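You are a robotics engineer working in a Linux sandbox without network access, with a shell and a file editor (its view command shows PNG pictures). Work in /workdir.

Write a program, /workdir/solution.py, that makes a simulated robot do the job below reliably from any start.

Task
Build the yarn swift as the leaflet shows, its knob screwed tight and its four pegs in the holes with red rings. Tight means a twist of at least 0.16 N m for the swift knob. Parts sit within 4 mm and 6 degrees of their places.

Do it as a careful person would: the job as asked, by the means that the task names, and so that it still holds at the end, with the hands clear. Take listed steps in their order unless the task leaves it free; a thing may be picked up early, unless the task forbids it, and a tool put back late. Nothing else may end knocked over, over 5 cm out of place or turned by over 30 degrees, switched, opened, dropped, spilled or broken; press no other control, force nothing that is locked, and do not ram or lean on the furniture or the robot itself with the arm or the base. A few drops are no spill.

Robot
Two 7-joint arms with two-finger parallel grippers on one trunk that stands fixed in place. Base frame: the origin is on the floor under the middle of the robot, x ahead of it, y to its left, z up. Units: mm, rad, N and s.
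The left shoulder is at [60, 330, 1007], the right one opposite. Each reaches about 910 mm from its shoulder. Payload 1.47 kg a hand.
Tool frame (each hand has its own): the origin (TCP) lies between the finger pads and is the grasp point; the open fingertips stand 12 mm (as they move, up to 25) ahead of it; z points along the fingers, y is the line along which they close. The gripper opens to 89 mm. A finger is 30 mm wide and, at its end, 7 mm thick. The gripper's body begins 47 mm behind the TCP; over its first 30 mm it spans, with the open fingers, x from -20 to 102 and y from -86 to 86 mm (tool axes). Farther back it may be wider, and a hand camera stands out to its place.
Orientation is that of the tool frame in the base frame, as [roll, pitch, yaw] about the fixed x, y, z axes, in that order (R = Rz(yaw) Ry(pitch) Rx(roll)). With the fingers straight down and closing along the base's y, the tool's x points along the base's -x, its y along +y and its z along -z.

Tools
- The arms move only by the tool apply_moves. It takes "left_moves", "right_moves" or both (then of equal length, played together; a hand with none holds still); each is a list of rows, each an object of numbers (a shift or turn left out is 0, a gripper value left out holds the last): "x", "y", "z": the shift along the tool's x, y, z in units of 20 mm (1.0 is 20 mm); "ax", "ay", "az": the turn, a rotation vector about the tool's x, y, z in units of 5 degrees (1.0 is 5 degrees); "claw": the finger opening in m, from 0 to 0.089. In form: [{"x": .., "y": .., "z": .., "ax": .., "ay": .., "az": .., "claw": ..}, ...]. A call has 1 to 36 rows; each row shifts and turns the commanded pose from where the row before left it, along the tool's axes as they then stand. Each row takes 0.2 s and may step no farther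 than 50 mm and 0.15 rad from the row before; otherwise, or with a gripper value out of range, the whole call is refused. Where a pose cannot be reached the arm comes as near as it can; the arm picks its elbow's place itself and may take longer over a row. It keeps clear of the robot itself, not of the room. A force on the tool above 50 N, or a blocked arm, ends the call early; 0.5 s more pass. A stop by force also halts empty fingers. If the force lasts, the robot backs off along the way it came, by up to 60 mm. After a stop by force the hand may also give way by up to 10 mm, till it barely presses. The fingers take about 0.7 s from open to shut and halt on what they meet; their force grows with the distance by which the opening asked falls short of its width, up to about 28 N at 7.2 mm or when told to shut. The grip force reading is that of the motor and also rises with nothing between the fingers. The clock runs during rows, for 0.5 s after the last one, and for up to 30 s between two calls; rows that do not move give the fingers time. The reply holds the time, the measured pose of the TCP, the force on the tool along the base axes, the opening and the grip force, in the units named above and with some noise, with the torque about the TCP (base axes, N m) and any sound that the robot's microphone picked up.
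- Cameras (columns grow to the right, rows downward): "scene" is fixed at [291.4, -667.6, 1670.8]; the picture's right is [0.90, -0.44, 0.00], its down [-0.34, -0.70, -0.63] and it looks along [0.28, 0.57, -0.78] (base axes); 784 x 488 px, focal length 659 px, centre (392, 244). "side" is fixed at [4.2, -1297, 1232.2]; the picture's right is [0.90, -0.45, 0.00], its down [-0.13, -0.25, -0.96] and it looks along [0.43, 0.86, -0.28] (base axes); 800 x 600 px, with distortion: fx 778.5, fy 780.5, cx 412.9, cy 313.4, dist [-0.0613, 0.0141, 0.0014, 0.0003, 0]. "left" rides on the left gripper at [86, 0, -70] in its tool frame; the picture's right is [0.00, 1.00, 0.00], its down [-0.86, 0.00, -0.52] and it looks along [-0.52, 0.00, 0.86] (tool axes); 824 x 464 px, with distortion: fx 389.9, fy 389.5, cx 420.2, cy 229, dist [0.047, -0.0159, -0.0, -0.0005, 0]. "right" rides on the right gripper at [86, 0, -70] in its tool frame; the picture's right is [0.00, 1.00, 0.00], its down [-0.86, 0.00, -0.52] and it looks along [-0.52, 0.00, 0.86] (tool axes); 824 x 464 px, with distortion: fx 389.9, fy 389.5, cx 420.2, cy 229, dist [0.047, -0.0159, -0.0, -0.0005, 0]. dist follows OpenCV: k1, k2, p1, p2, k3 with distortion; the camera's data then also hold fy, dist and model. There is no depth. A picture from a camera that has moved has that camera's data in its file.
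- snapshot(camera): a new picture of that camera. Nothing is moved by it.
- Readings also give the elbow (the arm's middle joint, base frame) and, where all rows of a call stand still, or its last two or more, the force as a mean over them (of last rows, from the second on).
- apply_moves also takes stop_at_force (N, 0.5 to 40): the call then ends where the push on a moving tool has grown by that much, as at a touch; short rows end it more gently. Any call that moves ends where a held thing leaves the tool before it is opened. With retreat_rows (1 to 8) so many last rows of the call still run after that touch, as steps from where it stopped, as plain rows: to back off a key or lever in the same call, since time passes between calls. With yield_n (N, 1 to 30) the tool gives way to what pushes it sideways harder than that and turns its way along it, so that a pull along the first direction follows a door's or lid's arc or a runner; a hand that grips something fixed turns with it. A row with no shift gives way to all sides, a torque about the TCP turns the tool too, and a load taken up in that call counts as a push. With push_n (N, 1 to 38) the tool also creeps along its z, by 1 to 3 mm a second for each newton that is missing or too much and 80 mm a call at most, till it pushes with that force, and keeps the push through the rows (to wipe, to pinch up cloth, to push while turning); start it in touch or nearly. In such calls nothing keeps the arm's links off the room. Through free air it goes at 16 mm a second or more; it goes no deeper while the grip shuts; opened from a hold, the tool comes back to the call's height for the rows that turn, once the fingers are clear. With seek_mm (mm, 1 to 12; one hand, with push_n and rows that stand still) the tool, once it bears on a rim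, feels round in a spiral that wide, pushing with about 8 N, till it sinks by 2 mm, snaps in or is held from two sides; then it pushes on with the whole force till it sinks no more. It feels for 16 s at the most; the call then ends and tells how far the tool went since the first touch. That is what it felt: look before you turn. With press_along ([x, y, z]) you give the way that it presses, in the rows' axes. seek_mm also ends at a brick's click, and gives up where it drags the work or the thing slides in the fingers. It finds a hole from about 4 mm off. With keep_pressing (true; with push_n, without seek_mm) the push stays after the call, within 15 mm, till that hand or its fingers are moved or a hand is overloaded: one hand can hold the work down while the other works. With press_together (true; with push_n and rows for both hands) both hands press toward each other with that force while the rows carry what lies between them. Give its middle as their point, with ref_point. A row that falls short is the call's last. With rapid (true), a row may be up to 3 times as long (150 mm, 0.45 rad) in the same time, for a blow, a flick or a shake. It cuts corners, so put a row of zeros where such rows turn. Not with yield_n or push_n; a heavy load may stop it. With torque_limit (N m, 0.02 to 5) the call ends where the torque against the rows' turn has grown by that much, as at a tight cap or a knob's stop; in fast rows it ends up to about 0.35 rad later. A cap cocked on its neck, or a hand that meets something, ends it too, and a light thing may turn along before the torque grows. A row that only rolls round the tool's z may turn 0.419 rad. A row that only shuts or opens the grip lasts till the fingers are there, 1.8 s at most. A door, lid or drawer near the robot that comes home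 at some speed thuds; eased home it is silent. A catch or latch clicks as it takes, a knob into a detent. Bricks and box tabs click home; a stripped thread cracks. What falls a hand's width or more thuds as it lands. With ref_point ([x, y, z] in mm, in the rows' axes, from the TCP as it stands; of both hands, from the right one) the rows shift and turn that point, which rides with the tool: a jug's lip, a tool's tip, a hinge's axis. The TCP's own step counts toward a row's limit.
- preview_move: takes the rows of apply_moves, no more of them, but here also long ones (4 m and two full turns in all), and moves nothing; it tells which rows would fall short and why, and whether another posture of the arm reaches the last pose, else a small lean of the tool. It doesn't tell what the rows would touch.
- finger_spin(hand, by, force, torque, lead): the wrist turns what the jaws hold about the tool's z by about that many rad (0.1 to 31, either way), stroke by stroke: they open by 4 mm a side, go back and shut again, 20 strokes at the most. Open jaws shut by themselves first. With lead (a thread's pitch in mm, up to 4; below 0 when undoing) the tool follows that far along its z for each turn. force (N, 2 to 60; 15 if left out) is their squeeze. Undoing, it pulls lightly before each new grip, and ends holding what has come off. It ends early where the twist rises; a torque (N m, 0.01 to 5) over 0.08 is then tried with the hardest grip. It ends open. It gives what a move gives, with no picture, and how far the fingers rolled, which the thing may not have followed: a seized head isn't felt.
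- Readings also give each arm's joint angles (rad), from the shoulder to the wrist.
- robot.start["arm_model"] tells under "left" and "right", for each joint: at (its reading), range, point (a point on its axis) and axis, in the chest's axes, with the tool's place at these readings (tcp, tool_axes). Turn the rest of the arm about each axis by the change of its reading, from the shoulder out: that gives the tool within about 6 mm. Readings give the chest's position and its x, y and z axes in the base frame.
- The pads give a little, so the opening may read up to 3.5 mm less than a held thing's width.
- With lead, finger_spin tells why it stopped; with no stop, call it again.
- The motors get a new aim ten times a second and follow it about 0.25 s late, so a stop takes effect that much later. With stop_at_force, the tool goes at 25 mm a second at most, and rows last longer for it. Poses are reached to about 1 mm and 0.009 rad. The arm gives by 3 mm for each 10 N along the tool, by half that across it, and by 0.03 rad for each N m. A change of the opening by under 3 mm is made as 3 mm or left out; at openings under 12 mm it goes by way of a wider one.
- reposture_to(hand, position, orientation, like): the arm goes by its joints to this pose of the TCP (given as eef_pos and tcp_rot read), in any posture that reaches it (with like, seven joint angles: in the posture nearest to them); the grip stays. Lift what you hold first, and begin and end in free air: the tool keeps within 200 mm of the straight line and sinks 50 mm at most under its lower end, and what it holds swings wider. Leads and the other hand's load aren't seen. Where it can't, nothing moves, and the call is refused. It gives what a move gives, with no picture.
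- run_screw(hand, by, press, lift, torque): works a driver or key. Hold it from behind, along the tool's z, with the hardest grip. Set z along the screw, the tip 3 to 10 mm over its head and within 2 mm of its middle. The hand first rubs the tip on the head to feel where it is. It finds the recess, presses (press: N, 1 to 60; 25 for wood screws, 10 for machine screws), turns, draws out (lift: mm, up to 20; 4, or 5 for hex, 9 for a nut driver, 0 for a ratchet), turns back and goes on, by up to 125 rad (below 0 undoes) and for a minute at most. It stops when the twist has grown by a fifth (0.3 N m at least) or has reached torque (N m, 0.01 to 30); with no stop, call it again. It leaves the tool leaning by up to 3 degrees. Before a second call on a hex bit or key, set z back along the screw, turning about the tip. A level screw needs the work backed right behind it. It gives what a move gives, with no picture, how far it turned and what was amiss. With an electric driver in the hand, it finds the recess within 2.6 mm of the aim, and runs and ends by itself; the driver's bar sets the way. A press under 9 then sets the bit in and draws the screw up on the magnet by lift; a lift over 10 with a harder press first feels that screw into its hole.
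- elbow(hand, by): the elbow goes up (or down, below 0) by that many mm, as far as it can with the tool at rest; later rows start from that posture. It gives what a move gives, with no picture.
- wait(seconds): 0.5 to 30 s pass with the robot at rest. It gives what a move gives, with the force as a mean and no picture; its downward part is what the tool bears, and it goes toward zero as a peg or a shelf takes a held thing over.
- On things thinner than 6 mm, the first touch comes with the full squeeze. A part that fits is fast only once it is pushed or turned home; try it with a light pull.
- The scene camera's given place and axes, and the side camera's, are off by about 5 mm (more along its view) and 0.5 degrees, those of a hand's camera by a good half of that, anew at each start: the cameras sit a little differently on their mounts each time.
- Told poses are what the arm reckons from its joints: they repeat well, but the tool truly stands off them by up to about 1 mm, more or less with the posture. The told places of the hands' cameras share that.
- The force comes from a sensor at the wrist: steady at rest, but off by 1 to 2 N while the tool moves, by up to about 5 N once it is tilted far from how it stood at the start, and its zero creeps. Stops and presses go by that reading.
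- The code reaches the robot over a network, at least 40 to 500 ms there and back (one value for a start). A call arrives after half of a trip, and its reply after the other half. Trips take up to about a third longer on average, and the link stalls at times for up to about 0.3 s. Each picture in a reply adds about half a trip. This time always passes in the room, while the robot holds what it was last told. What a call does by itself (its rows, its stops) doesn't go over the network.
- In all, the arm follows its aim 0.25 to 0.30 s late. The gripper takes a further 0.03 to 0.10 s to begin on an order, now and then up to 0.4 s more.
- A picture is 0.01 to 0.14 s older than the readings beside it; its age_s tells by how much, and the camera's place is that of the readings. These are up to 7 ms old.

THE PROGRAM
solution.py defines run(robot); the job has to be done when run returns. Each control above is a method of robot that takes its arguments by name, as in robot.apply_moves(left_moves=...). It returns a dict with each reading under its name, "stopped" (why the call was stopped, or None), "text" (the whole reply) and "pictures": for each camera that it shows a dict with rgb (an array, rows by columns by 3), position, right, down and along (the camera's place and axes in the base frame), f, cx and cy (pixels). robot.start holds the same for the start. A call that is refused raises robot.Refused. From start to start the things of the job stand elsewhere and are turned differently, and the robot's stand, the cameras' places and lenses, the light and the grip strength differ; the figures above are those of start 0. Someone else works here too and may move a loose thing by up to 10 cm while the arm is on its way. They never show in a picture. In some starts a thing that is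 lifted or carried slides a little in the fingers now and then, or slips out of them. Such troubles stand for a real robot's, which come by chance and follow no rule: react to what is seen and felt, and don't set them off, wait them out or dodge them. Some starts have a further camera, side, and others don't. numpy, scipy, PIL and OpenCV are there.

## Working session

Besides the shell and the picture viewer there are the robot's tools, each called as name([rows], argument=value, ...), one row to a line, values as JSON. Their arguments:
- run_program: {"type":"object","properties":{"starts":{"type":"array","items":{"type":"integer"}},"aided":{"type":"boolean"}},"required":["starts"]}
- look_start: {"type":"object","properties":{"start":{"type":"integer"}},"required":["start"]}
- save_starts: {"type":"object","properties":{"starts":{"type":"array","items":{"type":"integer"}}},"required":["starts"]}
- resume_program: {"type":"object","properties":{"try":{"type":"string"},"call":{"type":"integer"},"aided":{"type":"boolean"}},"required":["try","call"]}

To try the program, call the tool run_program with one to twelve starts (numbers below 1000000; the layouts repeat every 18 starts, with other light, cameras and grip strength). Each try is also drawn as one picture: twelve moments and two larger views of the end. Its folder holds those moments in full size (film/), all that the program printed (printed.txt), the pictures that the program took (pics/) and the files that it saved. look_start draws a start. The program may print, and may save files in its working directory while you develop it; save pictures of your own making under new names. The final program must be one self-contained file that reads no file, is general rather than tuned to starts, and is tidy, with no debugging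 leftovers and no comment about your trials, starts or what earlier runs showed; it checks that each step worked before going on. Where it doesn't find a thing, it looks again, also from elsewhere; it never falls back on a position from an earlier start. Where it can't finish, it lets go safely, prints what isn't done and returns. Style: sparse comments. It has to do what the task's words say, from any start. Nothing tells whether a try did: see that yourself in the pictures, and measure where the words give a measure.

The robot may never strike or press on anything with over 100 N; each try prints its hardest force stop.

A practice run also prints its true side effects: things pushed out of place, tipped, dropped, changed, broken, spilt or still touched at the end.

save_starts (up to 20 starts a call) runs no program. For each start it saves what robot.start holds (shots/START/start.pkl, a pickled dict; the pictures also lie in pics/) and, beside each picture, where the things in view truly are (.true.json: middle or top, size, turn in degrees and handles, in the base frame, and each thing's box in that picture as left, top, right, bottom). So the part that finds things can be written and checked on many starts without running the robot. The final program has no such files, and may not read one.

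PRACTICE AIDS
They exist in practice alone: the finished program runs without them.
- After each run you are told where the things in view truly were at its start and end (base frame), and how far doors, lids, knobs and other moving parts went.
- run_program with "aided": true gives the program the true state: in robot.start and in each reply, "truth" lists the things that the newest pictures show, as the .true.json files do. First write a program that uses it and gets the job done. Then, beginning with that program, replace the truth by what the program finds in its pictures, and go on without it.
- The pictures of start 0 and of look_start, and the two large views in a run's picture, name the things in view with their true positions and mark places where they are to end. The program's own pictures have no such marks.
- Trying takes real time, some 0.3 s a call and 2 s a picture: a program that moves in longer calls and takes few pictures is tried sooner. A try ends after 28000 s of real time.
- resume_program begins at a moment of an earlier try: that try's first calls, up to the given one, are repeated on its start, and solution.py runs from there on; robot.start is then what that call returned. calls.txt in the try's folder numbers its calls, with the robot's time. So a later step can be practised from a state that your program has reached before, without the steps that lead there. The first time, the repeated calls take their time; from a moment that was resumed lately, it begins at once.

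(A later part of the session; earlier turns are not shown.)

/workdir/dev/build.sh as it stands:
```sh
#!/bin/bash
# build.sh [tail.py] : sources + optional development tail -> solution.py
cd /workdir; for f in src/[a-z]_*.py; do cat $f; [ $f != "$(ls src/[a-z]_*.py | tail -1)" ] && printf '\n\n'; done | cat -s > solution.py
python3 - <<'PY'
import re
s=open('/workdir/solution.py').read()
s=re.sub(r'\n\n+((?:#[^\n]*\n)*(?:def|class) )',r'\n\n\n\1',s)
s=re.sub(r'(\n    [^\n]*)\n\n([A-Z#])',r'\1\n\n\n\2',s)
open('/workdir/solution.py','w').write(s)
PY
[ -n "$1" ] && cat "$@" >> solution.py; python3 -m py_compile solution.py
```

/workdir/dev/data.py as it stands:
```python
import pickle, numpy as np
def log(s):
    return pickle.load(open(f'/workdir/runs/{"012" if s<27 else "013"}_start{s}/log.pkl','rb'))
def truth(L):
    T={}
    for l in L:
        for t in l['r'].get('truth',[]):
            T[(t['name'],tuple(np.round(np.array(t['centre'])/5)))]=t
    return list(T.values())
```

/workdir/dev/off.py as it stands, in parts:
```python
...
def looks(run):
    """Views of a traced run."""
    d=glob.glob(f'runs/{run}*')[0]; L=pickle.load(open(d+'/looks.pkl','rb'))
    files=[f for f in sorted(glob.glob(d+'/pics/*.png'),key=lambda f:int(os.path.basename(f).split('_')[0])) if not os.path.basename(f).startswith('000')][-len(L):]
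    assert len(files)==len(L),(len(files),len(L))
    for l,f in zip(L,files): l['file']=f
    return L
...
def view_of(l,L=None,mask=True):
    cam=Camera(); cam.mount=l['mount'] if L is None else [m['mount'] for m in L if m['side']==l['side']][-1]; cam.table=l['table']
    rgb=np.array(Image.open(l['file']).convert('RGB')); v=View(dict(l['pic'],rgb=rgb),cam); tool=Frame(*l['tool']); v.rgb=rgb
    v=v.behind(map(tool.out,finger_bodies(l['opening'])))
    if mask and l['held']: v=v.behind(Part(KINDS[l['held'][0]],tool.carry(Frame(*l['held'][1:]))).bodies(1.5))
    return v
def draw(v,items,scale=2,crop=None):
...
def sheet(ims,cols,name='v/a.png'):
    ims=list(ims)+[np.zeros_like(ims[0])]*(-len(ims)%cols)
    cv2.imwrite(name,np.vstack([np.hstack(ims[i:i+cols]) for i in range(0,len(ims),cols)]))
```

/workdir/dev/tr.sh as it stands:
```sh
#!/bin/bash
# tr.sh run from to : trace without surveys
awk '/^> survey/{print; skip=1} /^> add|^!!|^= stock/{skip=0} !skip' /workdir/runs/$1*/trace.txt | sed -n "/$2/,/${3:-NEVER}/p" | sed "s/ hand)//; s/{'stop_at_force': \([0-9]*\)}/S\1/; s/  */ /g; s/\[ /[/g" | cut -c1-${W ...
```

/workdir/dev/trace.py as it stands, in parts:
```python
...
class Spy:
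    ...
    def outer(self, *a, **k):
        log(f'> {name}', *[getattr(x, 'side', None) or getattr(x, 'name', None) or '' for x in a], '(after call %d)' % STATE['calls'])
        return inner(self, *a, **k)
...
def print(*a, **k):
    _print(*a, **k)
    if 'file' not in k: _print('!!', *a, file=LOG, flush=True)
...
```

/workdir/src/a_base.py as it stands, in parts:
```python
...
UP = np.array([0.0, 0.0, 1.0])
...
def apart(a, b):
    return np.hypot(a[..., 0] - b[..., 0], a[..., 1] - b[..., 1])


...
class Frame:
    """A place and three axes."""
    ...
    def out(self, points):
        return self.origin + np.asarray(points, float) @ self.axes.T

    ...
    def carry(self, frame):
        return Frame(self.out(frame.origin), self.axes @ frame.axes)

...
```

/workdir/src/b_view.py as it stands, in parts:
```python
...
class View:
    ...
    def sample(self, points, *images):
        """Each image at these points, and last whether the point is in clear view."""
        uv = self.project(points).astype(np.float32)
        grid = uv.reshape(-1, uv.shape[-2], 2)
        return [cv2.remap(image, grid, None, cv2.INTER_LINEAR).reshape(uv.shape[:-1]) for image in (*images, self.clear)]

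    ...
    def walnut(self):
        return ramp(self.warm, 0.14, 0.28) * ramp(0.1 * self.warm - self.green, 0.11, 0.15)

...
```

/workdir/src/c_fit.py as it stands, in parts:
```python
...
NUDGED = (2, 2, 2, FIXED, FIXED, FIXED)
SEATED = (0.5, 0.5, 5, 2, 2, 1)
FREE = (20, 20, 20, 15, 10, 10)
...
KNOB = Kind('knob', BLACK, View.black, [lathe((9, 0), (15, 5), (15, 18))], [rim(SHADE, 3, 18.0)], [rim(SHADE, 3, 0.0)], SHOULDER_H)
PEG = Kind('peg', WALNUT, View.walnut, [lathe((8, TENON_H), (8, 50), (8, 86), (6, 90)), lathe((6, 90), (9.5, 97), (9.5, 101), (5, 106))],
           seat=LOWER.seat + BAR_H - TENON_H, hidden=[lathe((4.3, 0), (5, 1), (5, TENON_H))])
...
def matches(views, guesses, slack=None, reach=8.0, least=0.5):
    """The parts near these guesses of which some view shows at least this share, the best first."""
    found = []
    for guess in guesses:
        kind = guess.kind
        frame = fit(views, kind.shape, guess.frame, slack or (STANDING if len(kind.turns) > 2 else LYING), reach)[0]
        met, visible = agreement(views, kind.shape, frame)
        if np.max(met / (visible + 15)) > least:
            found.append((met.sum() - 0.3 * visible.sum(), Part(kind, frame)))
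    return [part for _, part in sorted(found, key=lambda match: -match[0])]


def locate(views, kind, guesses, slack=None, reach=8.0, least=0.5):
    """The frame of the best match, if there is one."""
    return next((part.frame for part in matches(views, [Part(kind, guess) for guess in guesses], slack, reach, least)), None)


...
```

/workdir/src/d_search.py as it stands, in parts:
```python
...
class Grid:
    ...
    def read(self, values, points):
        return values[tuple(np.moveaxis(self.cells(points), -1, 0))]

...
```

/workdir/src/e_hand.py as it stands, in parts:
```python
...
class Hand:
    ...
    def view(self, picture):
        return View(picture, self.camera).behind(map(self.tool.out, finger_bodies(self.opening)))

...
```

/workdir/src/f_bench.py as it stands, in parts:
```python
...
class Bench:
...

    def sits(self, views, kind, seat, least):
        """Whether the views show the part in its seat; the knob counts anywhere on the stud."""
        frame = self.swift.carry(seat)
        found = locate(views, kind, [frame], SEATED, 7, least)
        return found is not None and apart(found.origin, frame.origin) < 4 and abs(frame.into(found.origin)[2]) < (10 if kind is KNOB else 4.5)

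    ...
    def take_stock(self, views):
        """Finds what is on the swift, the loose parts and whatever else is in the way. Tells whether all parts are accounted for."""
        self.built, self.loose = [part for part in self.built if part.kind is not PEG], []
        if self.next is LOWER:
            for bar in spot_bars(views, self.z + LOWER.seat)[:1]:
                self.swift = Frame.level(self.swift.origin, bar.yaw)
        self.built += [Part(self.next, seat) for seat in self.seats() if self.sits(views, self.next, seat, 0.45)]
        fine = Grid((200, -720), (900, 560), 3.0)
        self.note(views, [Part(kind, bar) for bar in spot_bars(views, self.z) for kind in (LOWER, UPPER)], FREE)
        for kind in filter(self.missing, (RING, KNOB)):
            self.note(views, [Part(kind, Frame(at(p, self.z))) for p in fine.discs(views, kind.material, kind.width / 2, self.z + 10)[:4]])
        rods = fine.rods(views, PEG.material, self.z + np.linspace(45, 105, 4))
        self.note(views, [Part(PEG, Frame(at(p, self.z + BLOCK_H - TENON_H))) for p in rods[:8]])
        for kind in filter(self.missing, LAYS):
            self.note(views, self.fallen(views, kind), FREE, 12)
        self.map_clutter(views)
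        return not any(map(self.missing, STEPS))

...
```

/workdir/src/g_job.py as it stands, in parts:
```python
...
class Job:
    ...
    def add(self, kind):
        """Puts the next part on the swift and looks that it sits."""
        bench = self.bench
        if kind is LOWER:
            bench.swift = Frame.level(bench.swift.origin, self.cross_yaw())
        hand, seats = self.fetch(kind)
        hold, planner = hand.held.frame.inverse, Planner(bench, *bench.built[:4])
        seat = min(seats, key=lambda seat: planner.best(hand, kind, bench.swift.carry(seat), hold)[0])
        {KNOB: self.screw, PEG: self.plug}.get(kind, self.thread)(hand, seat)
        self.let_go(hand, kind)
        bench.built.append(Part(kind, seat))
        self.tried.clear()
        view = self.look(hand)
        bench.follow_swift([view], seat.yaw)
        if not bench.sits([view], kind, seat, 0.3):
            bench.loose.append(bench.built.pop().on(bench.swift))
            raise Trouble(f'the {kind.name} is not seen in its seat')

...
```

```bash
cd /workdir; for d in runs/033*; do python3 - $d <<'E'
import sys,re
L=open(sys.argv[1]+'/trace.txt').read().split('\n')
for i,l in enumerate(L):
    if l.startswith('> let_go') and 'peg' not in l:
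        j=i+1
        while not L[j].startswith(('>','!!')): j+=1
        if 'fit' in L[j-2]: print(sys.argv[1][-2:],re.sub(' +',' ',L[j-2]+L[j-1]))
    if l.startswith('> survey'):
        j=i+1
        while not L[j].startswith('= stock'): j+=1
        x=[k for k in range(i,j) if L[k].startswith('    fit') and ' 1 [' not in L[k]]
        k=x[1]
        if 'peg' not in L[k]: print('      survey',re.sub(' +',' ',L[k]+L[k+1]))
E
done
```

```text
      survey  fit bearing ring 12 [472.6 -66.2 750.6] 90.4 moved [-0.2 0.2 -0.6] lean 1.1 56/1112 agree 0.11 -284 46/1101
42  fit bearing ring 1 [473.6 -66.4 751.5] 89.9 moved [-0.3 -0.6 0.2] lean 1.0 135/152 agree 0.81 89 135/152
42  fit lower arm 1 [473.9 -66.8 768.3] 139.7 moved [-0.3 -0. 1.1] lean 0.4 169/189 agree 0.82 110 167/189
      survey  fit upper arm 6 [472.5 -66.5 756.7] -132.2 moved [ 0.6 -0. -10.5] lean 2.1 81/1029 agree 0.21 -226 82/1026
      survey  fit upper arm 6 [472.5 -66.6 756.6] -131.7 moved [ 0.7 0. -10.6] lean 2.1 81/1026 agree 0.21 -230 77/1025
      survey  fit upper arm 6 [472.6 -66.4 756.3] -131.8 moved [ 0.6 -0.1 -10.9] lean 1.9 84/1034 agree 0.25 -226 84/1035
42  fit upper arm 1 [473.2 -67.2 769.4] -129.5 moved [ 0. -0. 2.2] lean 1.0 148/186 agree 0.74 92 148/186
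42  fit knob 1 [474. -64.6 791. ] -39.2 moved [0.6 2. 2.8] lean 0.6 94/104 agree 0.82 66 97/104
      survey  fit bearing ring 12 [427.4 5.6 755.1] 89.8 moved [-0.3 0.1 4.2] lean 5.2 13/620 agree 0.04 -178 7/616
44  fit bearing ring 1 [427.8 5.5 755.1] 91.4 moved [-0. -0.2 4.2] lean 17.8 95/152 agree 0.57 50 96/152
44  fit lower arm 1 [427.9 5. 770. ] 114.8 moved [-0.8 -0.2 3. ] lean 1.2 109/194 agree 0.52 51 109/194
44  fit upper arm 1 [427.9 5.4 767.4] -155.4 moved [-2.8 -0.2 0.5] lean 0.1 126/196 agree 0.56 59 117/194
44  fit knob 1 [423.9 1.1 790.1] -74.5 moved [-0.6 1.3 2.2] lean 1.2 94/104 agree 0.79 63 94/104
      survey  fit bearing ring 12 [614.6 -86.5 748.6] 90.3 moved [ 0.3 0.1 -2.2] lean 1.2 61/1167 agree 0.14 -268 79/1157
50  fit bearing ring 1 [616.2 -86.5 752.6] 90.1 moved [ 0.3 -1. 1.7] lean 1.1 131/152 agree 0.78 84 130/152
50  fit lower arm 1 [614.7 -87.3 768.4] 130.3 moved [-0.1 -0. 1.6] lean 0.4 180/195 agree 0.86 122 180/195
50  fit upper arm 1 [615.7 -85.8 769. ] -140.4 moved [-2.9 0.1 2.1] lean 0.6 130/191 agree 0.61 68 125/190
50  fit knob 1 [616. -86.1 791.8] -50.0 moved [0.7 0.9 3.9] lean 0.2 101/104 agree 0.86 71 102/104
      survey  fit bearing ring 12 [ 542.5 -127.1 749.2] 90.4 moved [ 1.2 0.2 -1.9] lean 5.9 77/916 agree 0.12 -199 75/914
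55  fit bearing ring 1 [ 543.1 -128.8 752.4] 89.8 moved [-0.6 -0.4 1.2] lean 1.2 125/152 agree 0.75 80 126/152
55  fit lower arm 1 [ 544. -129. 770.] 139.9 moved [-0.6 -0.1 2.8] lean 0.8 152/188 agree 0.75 97 153/188
55  fit upper arm 1 [ 543.2 -128.3 768.7] -130.0 moved [-2.8 -0.2 1.5] lean 0.7 154/192 agree 0.73 94 152/192
55  fit knob 1 [ 544.5 -127.9 790.9] -41.1 moved [1.3 0. 2.8] lean 2.5 92/104 agree 0.79 63 94/104
      survey  fit bearing ring 12 [592.4 -52.6 749.9] 88.9 moved [-0.6 -0.4 -0.9] lean 3.6 86/1364 agree 0.12 -299 109/1361
59  fit bearing ring 1 [592.6 -52.2 750.8] 90.0 moved [-0.1 -0.3 -0. ] lean 1.0 124/152 agree 0.75 79 125/152
59  fit lower arm 1 [593.2 -53.2 768.6] 124.9 moved [-0.3 -0. 1.8] lean 0.4 175/192 agree 0.84 116 174/192
      survey  fit upper arm 6 [591.7 -52.5 756.1] -148.1 moved [ 0.4 -0.1 -10.7] lean 1.3 105/1358 agree 0.11 -293 118/1369
      survey  fit upper arm 6 [581.6 -56.1 756.2] -152.1 moved [ 0.3 -0.3 -10.7] lean 1.5 105/1377 agree 0.11 -302 111/1377
59  fit upper arm 1 [578.5 -57.2 768.8] -152.0 moved [-0.1 0.1 2. ] lean 1.6 144/190 agree 0.71 88 145/190
59  fit knob 1 [577.8 -56.3 790. ] -68.2 moved [ 2. -0.3 2.2] lean 1.0 100/104 agree 0.83 68 99/104
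      survey  fit bearing ring 12 [569.7 32.5 748.1] 89.2 moved [ 0.3 0.1 -2.9] lean 4.5 60/1095 agree 0.13 -261 66/1091
67  fit bearing ring 1 [571. 32.9 753.1] 90.5 moved [-0.5 -0.4 2.1] lean 1.1 125/152 agree 0.75 80 126/152
67  fit lower arm 1 [571.1 33.4 768.5] 145.2 moved [-0.1 -0.1 1.5] lean 0.2 192/239 agree 0.76 122 194/239
67  fit upper arm 1 [570.7 32.6 769.3] -124.8 moved [-1.3 0.1 2.3] lean 0.8 146/191 agree 0.70 87 144/191
67  fit knob 1 [568.9 29.5 790.9] -35.4 moved [ 1.3 -1.7 3. ] lean 0.3 100/104 agree 0.85 70 101/104
```

```bash
cd /workdir; python3 - <<'E'
p='src/c_fit.py'; s=open(p).read()
s=s.replace("SEATED = (0.5, 0.5, 5, 2, 2, 1)","SEATED = (0.5, 0.5, 0.5, 0.3, 0.3, 1)")
s=s.replace("        if np.max(met / (visible + 15)) > least:\n","        if np.max(met / (visible + 15)) > least and frame.axes[2] @ guess.frame.axes[2] > 0.9:\n")
open(p,'w').write(s)
p='src/f_bench.py'; s=open(p).read()
s=s.replace('''    def sits(self, views, kind, seat, least):
        """Whether the views show the part in its seat; the knob counts anywhere on the stud."""
        frame = self.swift.carry(seat)
        found = locate(views, kind, [frame], SEATED, 7, least)
''','''    def sits(self, views, kind, seat):
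        """Whether the views show the part in its seat; the knob counts anywhere on the stud."""
        frame = self.swift.carry(seat)
        if kind is PEG:
            axis = frame.out(np.outer(np.linspace(25, 100, 16), UP))
            wood, seen = sum(np.sum(view.sample(axis, view.walnut() * view.clear), 1) for view in views)
            return wood > 0.75 * (seen + 1)
        found = locate(views, kind, [frame], SEATED, 7, 0.4)
''')
s=s.replace("self.sits(views, self.next, seat, 0.45)","self.sits(views, self.next, seat)")
open(p,'w').write(s)
p='src/g_job.py'; s=open(p).read()
s=s.replace("bench.sits([view], kind, seat, 0.3)","bench.sits([view], kind, seat)")
open(p,'w').write(s)
E
dev/build.sh dev/trace.py
```

```text
(no output)
```

run_program(starts=[67,59,44,68,69,70], aided=true)

```text
start 67: the program ran to its end; ended at 692 s after 287 calls; force stops 0; side effects: none; picture: runs/034_start67/film.png
truly, at the start (base frame, mm): swift base middle [570.0, 32.0, 758.0], turned -74.0 degrees; bearing ring middle [706.0, 91.0, 728.0], turned -126.0 degrees; lower swift arm middle [603.0, 293.0, 730.0], turned 0.0 degrees; upper swift arm middle [562.0, -236.0, 730.0], turned -179.0 degrees; swift peg middle [567.0, 221.0, 783.0], turned -113.0 degrees; swift peg middle [626.0, 197.0, 783.0], turned -113.0 degrees; swift peg middle [638.0, -111.0, 783.0], turned -92.0 degrees; swift peg middle [702.0, -113.0, 783.0], turned -92.0 degrees; swift knob middle [559.0, -107.0, 729.0], turned -2.0 degrees; peg block middle [596.0, 209.0, 732.0], turned -113.0 degrees; peg block middle [670.0, -112.0, 732.0], turned -92.0 degrees; braiding stand leg middle [680.0, -371.0, 821.0], turned -90.0 degrees; braiding stand top middle [530.0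, -405.0, 743.0], turned -90.0 degrees; braiding stand leg middle [740.0, -371.0, 821.0], turned -90.0 degrees; rest block middle [530.0, -405.0, 727.0], turned -90.0 degrees; braiding stand leg middle [680.0, -439.0, 821.0], turned -90.0 degrees
truly, at the end (base frame, mm): swift base middle [569.0, 33.0, 758.0], turned -74.0 degrees; bearing ring middle [569.0, 33.0, 758.0], turned -138.0 degrees; lower swift arm middle [569.0, 33.0, 776.0], turned -40.0 degrees; upper swift arm middle [569.0, 33.0, 776.0], turned -130.0 degrees; swift peg middle [480.0, 109.0, 825.0], turned -108.0 degrees; swift peg middle [644.0, 123.0, 825.0], turned -120.0 degrees; swift peg middle [493.0, -56.0, 825.0], turned -119.0 degrees; swift peg middle [658.0, -43.0, 825.0], turned -13.0 degrees; swift knob middle [569.0, 33.0, 796.0], turned -103.0 degrees; braiding stand top middle [530.0, -405.0, 743.0], turned -90.0 degrees; large counterweight middle [465.0, -580.0, 726.0], turned -90.0 degrees; rest block middle [530.0, -405.0, 727.0], turned -90.0 degrees; braiding stand leg middle [680.0, -439.0, 821.0], turned -90.0 degrees; braiding stand leg middle [680.0, -371.0, 821.0], turned -90.0 degrees; braiding stand leg middle [740.0, -439.0, 821.0], turned -90.0 degrees; braiding stand leg middle [740.0, -371.0, 821.0], turned -90.0 degrees
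The swift is built, its knob is tight and its four pegs are in the red-ringed holes.

start 59: the program ran to its end; ended at 804 s after 359 calls; force stops 0; side effects: none; picture: runs/034_start59/film.png
truly, at the start (base frame, mm): swift base middle [591.0, -53.0, 758.0], turned 142.0 degrees; bearing ring middle [428.0, 73.0, 728.0], turned -85.0 degrees; lower swift arm middle [568.0, 186.0, 730.0], turned 175.0 degrees; upper swift arm middle [615.0, -317.0, 730.0], turned 5.0 degrees; swift peg middle [551.0, 97.0, 783.0], turned -76.0 degrees; swift peg middle [613.0, 112.0, 783.0], turned -76.0 degrees; swift peg middle [480.0, -203.0, 783.0], turned -107.0 degrees; swift peg middle [541.0, -222.0, 783.0], turned -107.0 degrees; swift knob middle [368.0, -19.0, 729.0], turned 114.0 degrees; peg block middle [511.0, -213.0, 732.0], turned -107.0 degrees; braiding stand leg middle [630.0, -471.0, 821.0], turned -90.0 degrees; braiding stand leg middle [690.0, -471.0, 821.0], turned -90.0 degrees; peg block middle [582.0, 104.0, 732.0], turned -76.0 degrees; braiding stand leg middle [630.0, -539.0, 821.0], turned -90.0 degrees; braiding stand leg middle [690.0, -539.0, 821.0], turned -90.0 degrees; leg block middle [660.0, -505.0, 733.0], turned -90.0 degrees
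truly, at the end (base frame, mm): swift base middle [591.0, -52.0, 758.0], turned 133.0 degrees; bearing ring middle [591.0, -52.0, 758.0], turned -56.0 degrees; lower swift arm middle [590.0, -52.0, 776.0], turned 117.0 degrees; upper swift arm middle [591.0, -52.0, 776.0], turned 27.0 degrees; swift peg middle [695.0, 2.0, 825.0], turned -95.0 degrees; swift peg middle [486.0, -106.0, 825.0], turned -97.0 degrees; swift peg middle [537.0, 53.0, 825.0], turned -19.0 degrees; swift peg middle [644.0, -155.0, 825.0], turned -97.0 degrees; swift knob middle [591.0, -52.0, 796.0], turned 123.0 degrees; braiding stand top middle [480.0, -505.0, 743.0], turned -90.0 degrees; braiding stand leg middle [630.0, -471.0, 821.0], turned -90.0 degrees; braiding stand leg middle [630.0, -539.0, 821.0], turned -90.0 degrees; rest block middle [480.0, -505.0, 727.0], turned -90.0 degrees; braiding stand leg middle [690.0, -471.0, 821.0], turned -90.0 degrees; braiding stand leg middle [690.0, -539.0, 821.0], turned -90.0 degrees; large counterweight middle [415.0, -680.0, 726.0], turned -90.0 degrees
Setback: the bearing ring is not between the fingers.
Setback: the lower arm is not in the fingers.
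The swift is built, its knob is tight and its four pegs are in the red-ringed holes.

start 44: the program ran to its end; ended at 658 s after 286 calls; force stops 0; side effects: none; picture: runs/034_start44/film.png
truly, at the start (base frame, mm): swift base middle [427.0, 6.0, 758.0], turned 179.0 degrees; bearing ring middle [453.0, -135.0, 728.0], turned -89.0 degrees; lower swift arm middle [598.0, 152.0, 730.0], turned 0.0 degrees; upper swift arm middle [524.0, -347.0, 730.0], turned 157.0 degrees; swift peg middle [563.0, -66.0, 783.0], turned -58.0 degrees; swift peg middle [617.0, -32.0, 783.0], turned -58.0 degrees; swift peg middle [458.0, -200.0, 783.0], turned -88.0 degrees; swift peg middle [522.0, -198.0, 783.0], turned -88.0 degrees; swift knob middle [639.0, -169.0, 729.0], turned -37.0 degrees; peg block middle [490.0, -199.0, 732.0], turned -88.0 degrees; peg block middle [590.0, -49.0, 732.0], turned -58.0 degrees; braiding stand leg middle [630.0, -521.0, 821.0], turned -90.0 degrees
truly, at the end (base frame, mm): swift base middle [416.0, 6.0, 758.0], turned 163.0 degrees; bearing ring middle [416.0, 6.0, 758.0], turned -145.0 degrees; lower swift arm middle [416.0, 6.0, 776.0], turned -75.0 degrees; upper swift arm middle [416.0, 6.0, 776.0], turned -165.0 degrees; swift peg middle [302.0, -23.0, 825.0], turned -65.0 degrees; swift peg middle [445.0, -107.0, 825.0], turned -64.0 degrees; swift peg middle [529.0, 36.0, 825.0], turned -64.0 degrees; swift peg middle [387.0, 119.0, 825.0], turned -64.0 degrees; swift knob middle [416.0, 6.0, 796.0], turned -31.0 degrees; braiding stand top middle [480.0, -555.0, 743.0], turned -90.0 degrees; braiding stand leg middle [630.0, -521.0, 821.0], turned -90.0 degrees; rest block middle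 [480.0, -555.0, 727.0], turned -90.0 degrees; braiding stand leg middle [630.0, -589.0, 821.0], turned -90.0 degrees; braiding stand leg middle [690.0, -521.0, 821.0], turned -90.0 degrees; braiding stand leg middle [690.0, -589.0, 821.0], turned -90.0 degrees; large counterweight middle [415.0, -730.0, 726.0], turned -90.0 degrees
The swift is built, its knob is tight and its four pegs are in the red-ringed holes.

start 68: the program ran to its end; ended at 705 s after 315 calls; force stops 0; side effects: none; picture: runs/034_start68/film.png
truly, at the start (base frame, mm): swift base middle [616.0, -87.0, 758.0], turned 70.0 degrees; bearing ring middle [487.0, -279.0, 728.0], turned -13.0 degrees; lower swift arm middle [633.0, 162.0, 730.0], turned -6.0 degrees; upper swift arm middle [592.0, -362.0, 730.0], turned -171.0 degrees; swift peg middle [660.0, 65.0, 783.0], turned -93.0 degrees; swift peg middle [724.0, 62.0, 783.0], turned -93.0 degrees; swift peg middle [616.0, -257.0, 783.0], turned -90.0 degrees; swift peg middle [680.0, -257.0, 783.0], turned -90.0 degrees; swift knob middle [473.0, -75.0, 729.0], turned -140.0 degrees; peg block middle [648.0, -257.0, 732.0], turned -90.0 degrees; braiding stand leg middle [680.0, -521.0, 821.0], turned -90.0 degrees; braiding stand top middle [530.0, -555.0, 743.0], turned -90.0 degrees; rest block middle [530.0, -555.0, 727.0], turned -90.0 degrees; braiding stand leg middle [740.0, -521.0, 821.0], turned -90.0 degrees; braiding stand leg middle [680.0, -589.0, 821.0], turned -90.0 degrees; peg block middle [692.0, 63.0, 732.0], turned -93.0 degrees
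truly, at the end (base frame, mm): swift base middle [616.0, -88.0, 758.0], turned 67.0 degrees; bearing ring middle [615.0, -88.0, 758.0], turned -46.0 degrees; lower swift arm middle [616.0, -87.0, 776.0], turned -57.0 degrees; upper swift arm middle [616.0, -87.0, 776.0], turned -147.0 degrees; swift peg middle [517.0, -150.0, 825.0], turned -114.0 degrees; swift peg middle [553.0, 11.0, 825.0], turned -113.0 degrees; swift peg middle [679.0, -186.0, 825.0], turned -74.0 degrees; swift peg middle [714.0, -25.0, 825.0], turned 32.0 degrees; swift knob middle [616.0, -88.0, 796.0], turned 121.0 degrees; braiding stand top middle [530.0, -555.0, 743.0], turned -90.0 degrees; rest block middle [530.0, -555.0, 727.0], turned -90.0 degrees; braiding stand leg middle [680.0, -521.0, 821.0], turned -90.0 degrees; braiding stand leg middle [680.0, -589.0, 821.0], turned -90.0 degrees; large counterweight middle [465.0, -730.0, 726.0], turned -90.0 degrees; braiding stand leg middle [740.0, -521.0, 821.0], turned -90.0 degrees; braiding stand leg middle [740.0, -589.0, 821.0], turned -90.0 degrees
Setback: the lower arm is not in the fingers.
The swift is built, its knob is tight and its four pegs are in the red-ringed holes.

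start 69: the program ran to its end; ended at 463 s after 237 calls; force stops 0; side effects: none; picture: runs/034_start69/film.png
truly, at the start (base frame, mm): swift base middle [554.0, -72.0, 758.0], turned 10.0 degrees; bearing ring middle [437.0, -267.0, 728.0], turned 168.0 degrees; lower swift arm middle [561.0, 207.0, 730.0], turned -4.0 degrees; upper swift arm middle [569.0, -357.0, 730.0], turned -169.0 degrees; swift peg middle [631.0, 93.0, 783.0], turned -80.0 degrees; swift peg middle [694.0, 104.0, 783.0], turned -80.0 degrees; swift peg middle [536.0, -241.0, 783.0], turned -76.0 degrees; swift peg middle [599.0, -226.0, 783.0], turned -76.0 degrees; swift knob middle [401.0, 17.0, 729.0], turned 53.0 degrees; peg block middle [568.0, -233.0, 732.0], turned -76.0 degrees; peg block middle [663.0, 99.0, 732.0], turned -80.0 degrees; braiding stand leg middle [630.0, -471.0, 821.0], turned -90.0 degrees; braiding stand top middle [480.0, -505.0, 743.0], turned -90.0 degrees
truly, at the end (base frame, mm): swift base middle [554.0, -72.0, 758.0], turned 10.0 degrees; bearing ring middle [553.0, -72.0, 758.0], turned -122.0 degrees; lower swift arm middle [554.0, -72.0, 776.0], turned -50.0 degrees; upper swift arm middle [554.0, -72.0, 776.0], turned -139.0 degrees; swift peg middle [631.0, 93.0, 783.0], turned -80.0 degrees; swift peg middle [694.0, 104.0, 783.0], turned -80.0 degrees; swift peg middle [536.0, -241.0, 783.0], turned -76.0 degrees; swift peg middle [599.0, -226.0, 783.0], turned -76.0 degrees; swift knob middle [401.0, 17.0, 729.0], turned 53.0 degrees; braiding stand top middle [480.0, -505.0, 743.0], turned -90.0 degrees; braiding stand leg middle [630.0, -471.0, 821.0], turned -90.0 degrees; braiding stand leg middle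 [630.0, -539.0, 821.0], turned -90.0 degrees; rest block middle [480.0, -505.0, 727.0], turned -90.0 degrees; braiding stand leg middle [690.0, -471.0, 821.0], turned -90.0 degrees; braiding stand leg middle [690.0, -539.0, 821.0], turned -90.0 degrees; large counterweight middle [415.0, -680.0, 726.0], turned -90.0 degrees
Setback: the knob is not between the fingers.
Setback: the knob is not between the fingers.
Setback: the knob is not between the fingers.
Setback: the knob is not between the fingers.
Setback: the knob is not between the fingers.
Not done: knob not on, peg not on, peg not on, peg not on, peg not on, knob not tight

start 70: the program ran to its end; ended at 683 s after 296 calls; force stops 0; side effects: none; picture: runs/034_start70/film.png
truly, at the start (base frame, mm): swift base middle [683.0, -1.0, 758.0], turned -80.0 degrees; bearing ring middle [524.0, 52.0, 728.0], turned -162.0 degrees; lower swift arm middle [648.0, 243.0, 730.0], turned 1.0 degrees; upper swift arm middle [646.0, -290.0, 730.0], turned 2.0 degrees; swift peg middle [584.0, 169.0, 783.0], turned -113.0 degrees; swift peg middle [643.0, 144.0, 783.0], turned -113.0 degrees; swift peg middle [680.0, -174.0, 783.0], turned -93.0 degrees; swift peg middle [743.0, -178.0, 783.0], turned -93.0 degrees; swift knob middle [503.0, -154.0, 729.0], turned -45.0 degrees; peg block middle [613.0, 156.0, 732.0], turned -113.0 degrees; braiding stand top middle [580.0, -455.0, 743.0], turned -90.0 degrees; peg block middle [712.0, -176.0, 732.0], turned -93.0 degrees; rest block middle [580.0, -455.0, 727.0], turned -90.0 degrees; braiding stand leg middle [730.0, -421.0, 821.0], turned -90.0 degrees
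truly, at the end (base frame, mm): swift base middle [681.0, -1.0, 758.0], turned -80.0 degrees; bearing ring middle [681.0, -1.0, 758.0], turned -164.0 degrees; lower swift arm middle [681.0, -1.0, 776.0], turned -126.0 degrees; upper swift arm middle [681.0, -1.0, 776.0], turned -36.0 degrees; swift peg middle [586.0, 68.0, 825.0], turned -115.0 degrees; swift peg middle [749.0, 94.0, 825.0], turned -108.0 degrees; swift peg middle [612.0, -95.0, 825.0], turned -70.0 degrees; swift peg middle [775.0, -70.0, 825.0], turned -80.0 degrees; swift knob middle [681.0, -1.0, 796.0], turned -41.0 degrees; braiding stand top middle [580.0, -455.0, 743.0], turned -90.0 degrees; rest block middle [580.0, -455.0, 727.0], turned -90.0 degrees; large counterweight middle [515.0, -630.0, 726.0], turned -90.0 degrees; braiding stand leg middle [730.0, -489.0, 821.0], turned -90.0 degrees; braiding stand leg middle [730.0, -421.0, 821.0], turned -90.0 degrees; braiding stand leg middle [790.0, -489.0, 821.0], turned -90.0 degrees; braiding stand leg middle [790.0, -421.0, 821.0], turned -90.0 degrees
The swift is built, its knob is tight and its four pegs are in the red-ringed holes.
```

```bash
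cd /workdir; W=200 dev/tr.sh 034_start69 '> add knob' 'xx' | head -40; for d in runs/03[34]*; do echo -n "$d: "; grep -A1 'agree marks' $d/trace.txt | grep -v -- '^--' | awk '{printf "%s ", $NF; if ($2!="marks") printf "(%s) | ", $2} END {print ""}'; done
```

```text
> add knob (after call 108)
> pick right (after call 108)
 #109 210s r [401.5 16.9 827.4] F [0. 0. 0.1] op 42.5 
 pic 25 call 111 j [0.4 0.3 0.4 2.2 -0.2 0.7 0.4]
 fit knob 1 [401.2 16.6 720.3] 30.0 moved [-0.8 -0.7 0. ] lean 0.0 58/104
 agree 0.84 69 100/104
 #112 213s r [401.3 16.4 787.9] F [0.3 0.3 -0.2] op 42.5 
 #113 218s r [401.7 16.6 747.6] F [-0.1 -0.4 0.3] op 42.5 S6 
 pic 26 call 115 j [0.5 0.5 0.3 2.2 -0.3 0.5 0.5]
 agree marks 0.00 -7 0/24
 #116 222s r [401.4 16.9 797.8] F [0.2 -0.1 0.2] op 42.5 
!! Setback: the knob is not between the fingers.
 #117 226s r [399.2 -480.5 1037.6] F [0. -0.4 0.2] op 42.5 
> survey (after call 117)
= stock 6 4 [('knob', [402.0, 18.0, 729.0], 0), ('peg', [599.0, -226.0, 783.0], 0), ('peg', [632.0, 93.0, 783.0], 0), ('peg', [537.0, -241.0, 783.0], 0), ('peg', [695.0, 104.0, 783.0], 0)]
> add knob (after call 137)
> pick left (after call 137)
 #138 269s l [402.9 18.1 827.9] F [0.3 0.2 -0. ] op 44.4 
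 pic 33 call 140 j [0.5 0.2 0.3 2.3 -0.1 0.7 1.3]
 fit knob 1 [401.3 18.2 720.3] 30.0 moved [-0. 0.6 0. ] lean 0.0 62/104
 agree 0.81 65 96/104
 #141 272s l [403.7 18.5 788. ] F [0.2 0.1 -0.3] op 44.4 
 #142 273s l [401.3 18.2 788.4] F [0.3 0.1 0. ] op 44.4 
 #143 278s l [401.7 18.2 748.3] F [0.3 0.1 -0. ] op 44.4 S6 
 pic 34 call 145 j [0.5 0.4 0.2 2.3 -0.2 0.5 1.4]
 agree marks 0.00 -7 0/24
 #146 281s l [401. 17.6 798.2] F [0.3 0.3 0.1] op 44.4 
!! Setback: the knob is not between the fingers.
 #147 286s l [396.7 480.8 1038.2] F [0.2 0.6 0.2] op 44.4 
> survey (after call 147)
= stock 6 4 [('knob', [401.0, 17.0, 729.0], 0), ('peg', [599.0, -226.0, 783.0], 0), ('peg', [632.0, 93.0, 783.0], 0), ('peg', [537.0, -241.0, 783.0], 0), ('peg', [695.0, 104.0, 783.0], 0)]
> add knob (after call 167)
> pick right (after call 167)
 #168 328s r [401. 17.3 825.6] F [0.2 0.4 0. ] op 43.9 
 pic 41 call 170 j [0.1 0.3 0.7 2.1 -0.3 0.8 0.5]
 fit knob 1 [401.3 16.3 720.3] 30.0 moved [-0.7 -0.9 0. ] lean 0.0 55/104
 agree 0.85 70 101/104
 #171 331s r [400.5 15.9 785.6] F [0.2 0.1 -0. ] op 43.9 
 #172 332s r [402. 16.5 788.1] F [0. -0.1 -0.1] op 43.9 
 #173 333s r [401.1 16. 787.9] F [0.1 -0.1 0.1] op 43.9 
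runs/033_start42: 67/72 141/152 (0.84) | 48/48 114/114 (0.88) | 37/37 92/93 (0.85) | 31/43 91/108 (0.74) | 24/24 80/101 (0.69) | 0/0 99/112 (0.78) | 0/0 92/116 (0.70) | 0/0 106/130 (0.73) | 0/0 108/130 (0.74) | 
runs/033_start44: 59/72 131/152 (0.78) | 45/48 103/109 (0.83) | 38/41 95/101 (0.82) | 24/24 79/96 (0.71) | 0/0 85/117 (0.64) | 0/0 108/121 (0.79) | 0/0 106/121 (0.78) | 0/0 101/126 (0.72) | 
runs/033_start50: 63/72 130/152 (0.78) | 43/43 104/104 (0.87) | 42/43 96/98 (0.85) | 24/24 75/92 (0.70) | 0/0 108/123 (0.78) | 0/0 105/121 (0.77) | 0/0 105/123 (0.76) | 0/0 97/110 (0.78) | 
runs/033_start55: 65/72 141/152 (0.84) | 35/35 94/95 (0.85) | 43/43 101/102 (0.86) | 24/24 66/96 (0.59) | 0/0 103/124 (0.74) | 0/0 105/126 (0.74) | 0/0 113/124 (0.81) | 0/0 100/126 (0.71) | 
runs/033_start59: 64/72 134/152 (0.80) | 45/45 106/107 (0.87) | 34/35 97/100 (0.84) | 30/31 94/96 (0.85) | 24/24 59/99 (0.52) | 0/0 110/127 (0.77) | 0/0 110/124 (0.79) | 0/0 68/114 (0.53) | 0/0 111/127 (0.78) | 
runs/033_start67: 60/72 130/152 (0.78) | 50/61 110/128 (0.77) | 45/45 103/103 (0.87) | 24/24 40/93 (0.37) | 0/0 101/127 (0.71) | 0/0 87/123 (0.63) | 
runs/034_start44: 58/72 135/152 (0.81) | 44/48 96/102 (0.82) | 43/43 93/101 (0.80) | 24/24 76/95 (0.69) | 0/0 75/98 (0.66) | 0/0 92/94 (0.84) | 0/0 94/95 (0.85) | 0/0 92/92 (0.86) | 
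runs/034_start59: 0/68 56.0 (105s) | 62/72 136/152 (0.81) | 48/48 107/108 (0.87) | 33/33 100/100 (0.87) | 43/48 98/104 (0.82) | 24/24 68/96 (0.61) | 0/0 86/97 (0.77) | 0/0 86/100 (0.75) | 0/0 84/101 (0.72) | 0/0 44/93 (0.41) | 
runs/034_start67: 59/68 127/143 (0.80) | 50/61 113/132 (0.77) | 48/48 106/106 (0.88) | 24/24 44/93 (0.41) | 0/0 89/98 (0.79) | 0/0 62/93 (0.57) | 0/0 79/94 (0.72) | 0/0 86/99 (0.75) | 
runs/034_start68: 57/72 134/152 (0.80) | 43/43 100/100 (0.87) | 35/35 98/98 (0.87) | 36/39 91/91 (0.86) | 24/24 73/98 (0.65) | 0/0 91/91 (0.86) | 0/0 83/89 (0.80) | 0/0 86/89 (0.83) | 0/0 69/85 (0.69) | 
runs/034_start69: 67/70 140/146 (0.87) | 43/43 101/101 (0.87) | 43/43 94/94 (0.86) | 0/24 42.5 (222s) | 0/24 44.4 (281s) | 0/24 43.9 (342s) | 0/24 44.4 (399s) | 0/24 43.9 (458s) | 
runs/034_start70: 55/72 132/152 (0.79) | 55/67 130/150 (0.79) | 35/35 90/90 (0.86) | 24/24 77/97 (0.69) | 0/0 82/93 (0.76) | 0/0 84/86 (0.83) | 0/0 70/94 (0.64) | 0/0 80/84 (0.81) | 
```

```bash
cd /workdir; cat > dev/t16.py <<'E'
UPTO='g'
exec(open('dev/off.py').read())
ims=[]
for run in ('034_start69','034_start67','034_start59','034_start44','034_start70','034_start68'):
    L=looks(run)
    for l in L:
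        tool=Frame(*l['tool']); ts=[t for t in l['truth'] if t['name']=='swift knob' and apart(np.array(t['centre']),tool.origin)<6]
        if ts and tool.origin[2]<760:
            v=view_of(l,mask=True); t=ts[0]; v.rgb=np.clip(255*(v.rgb/255)**0.6,0,255).astype(np.uint8)
            ims.append(draw(v,[(KNOB.shape,Frame(np.array(t['centre'])-[0,0,9]))],2,crop=230)); break
sheet(ims,3)
E
python3 dev/t16.py
```

```text
(no output)
```

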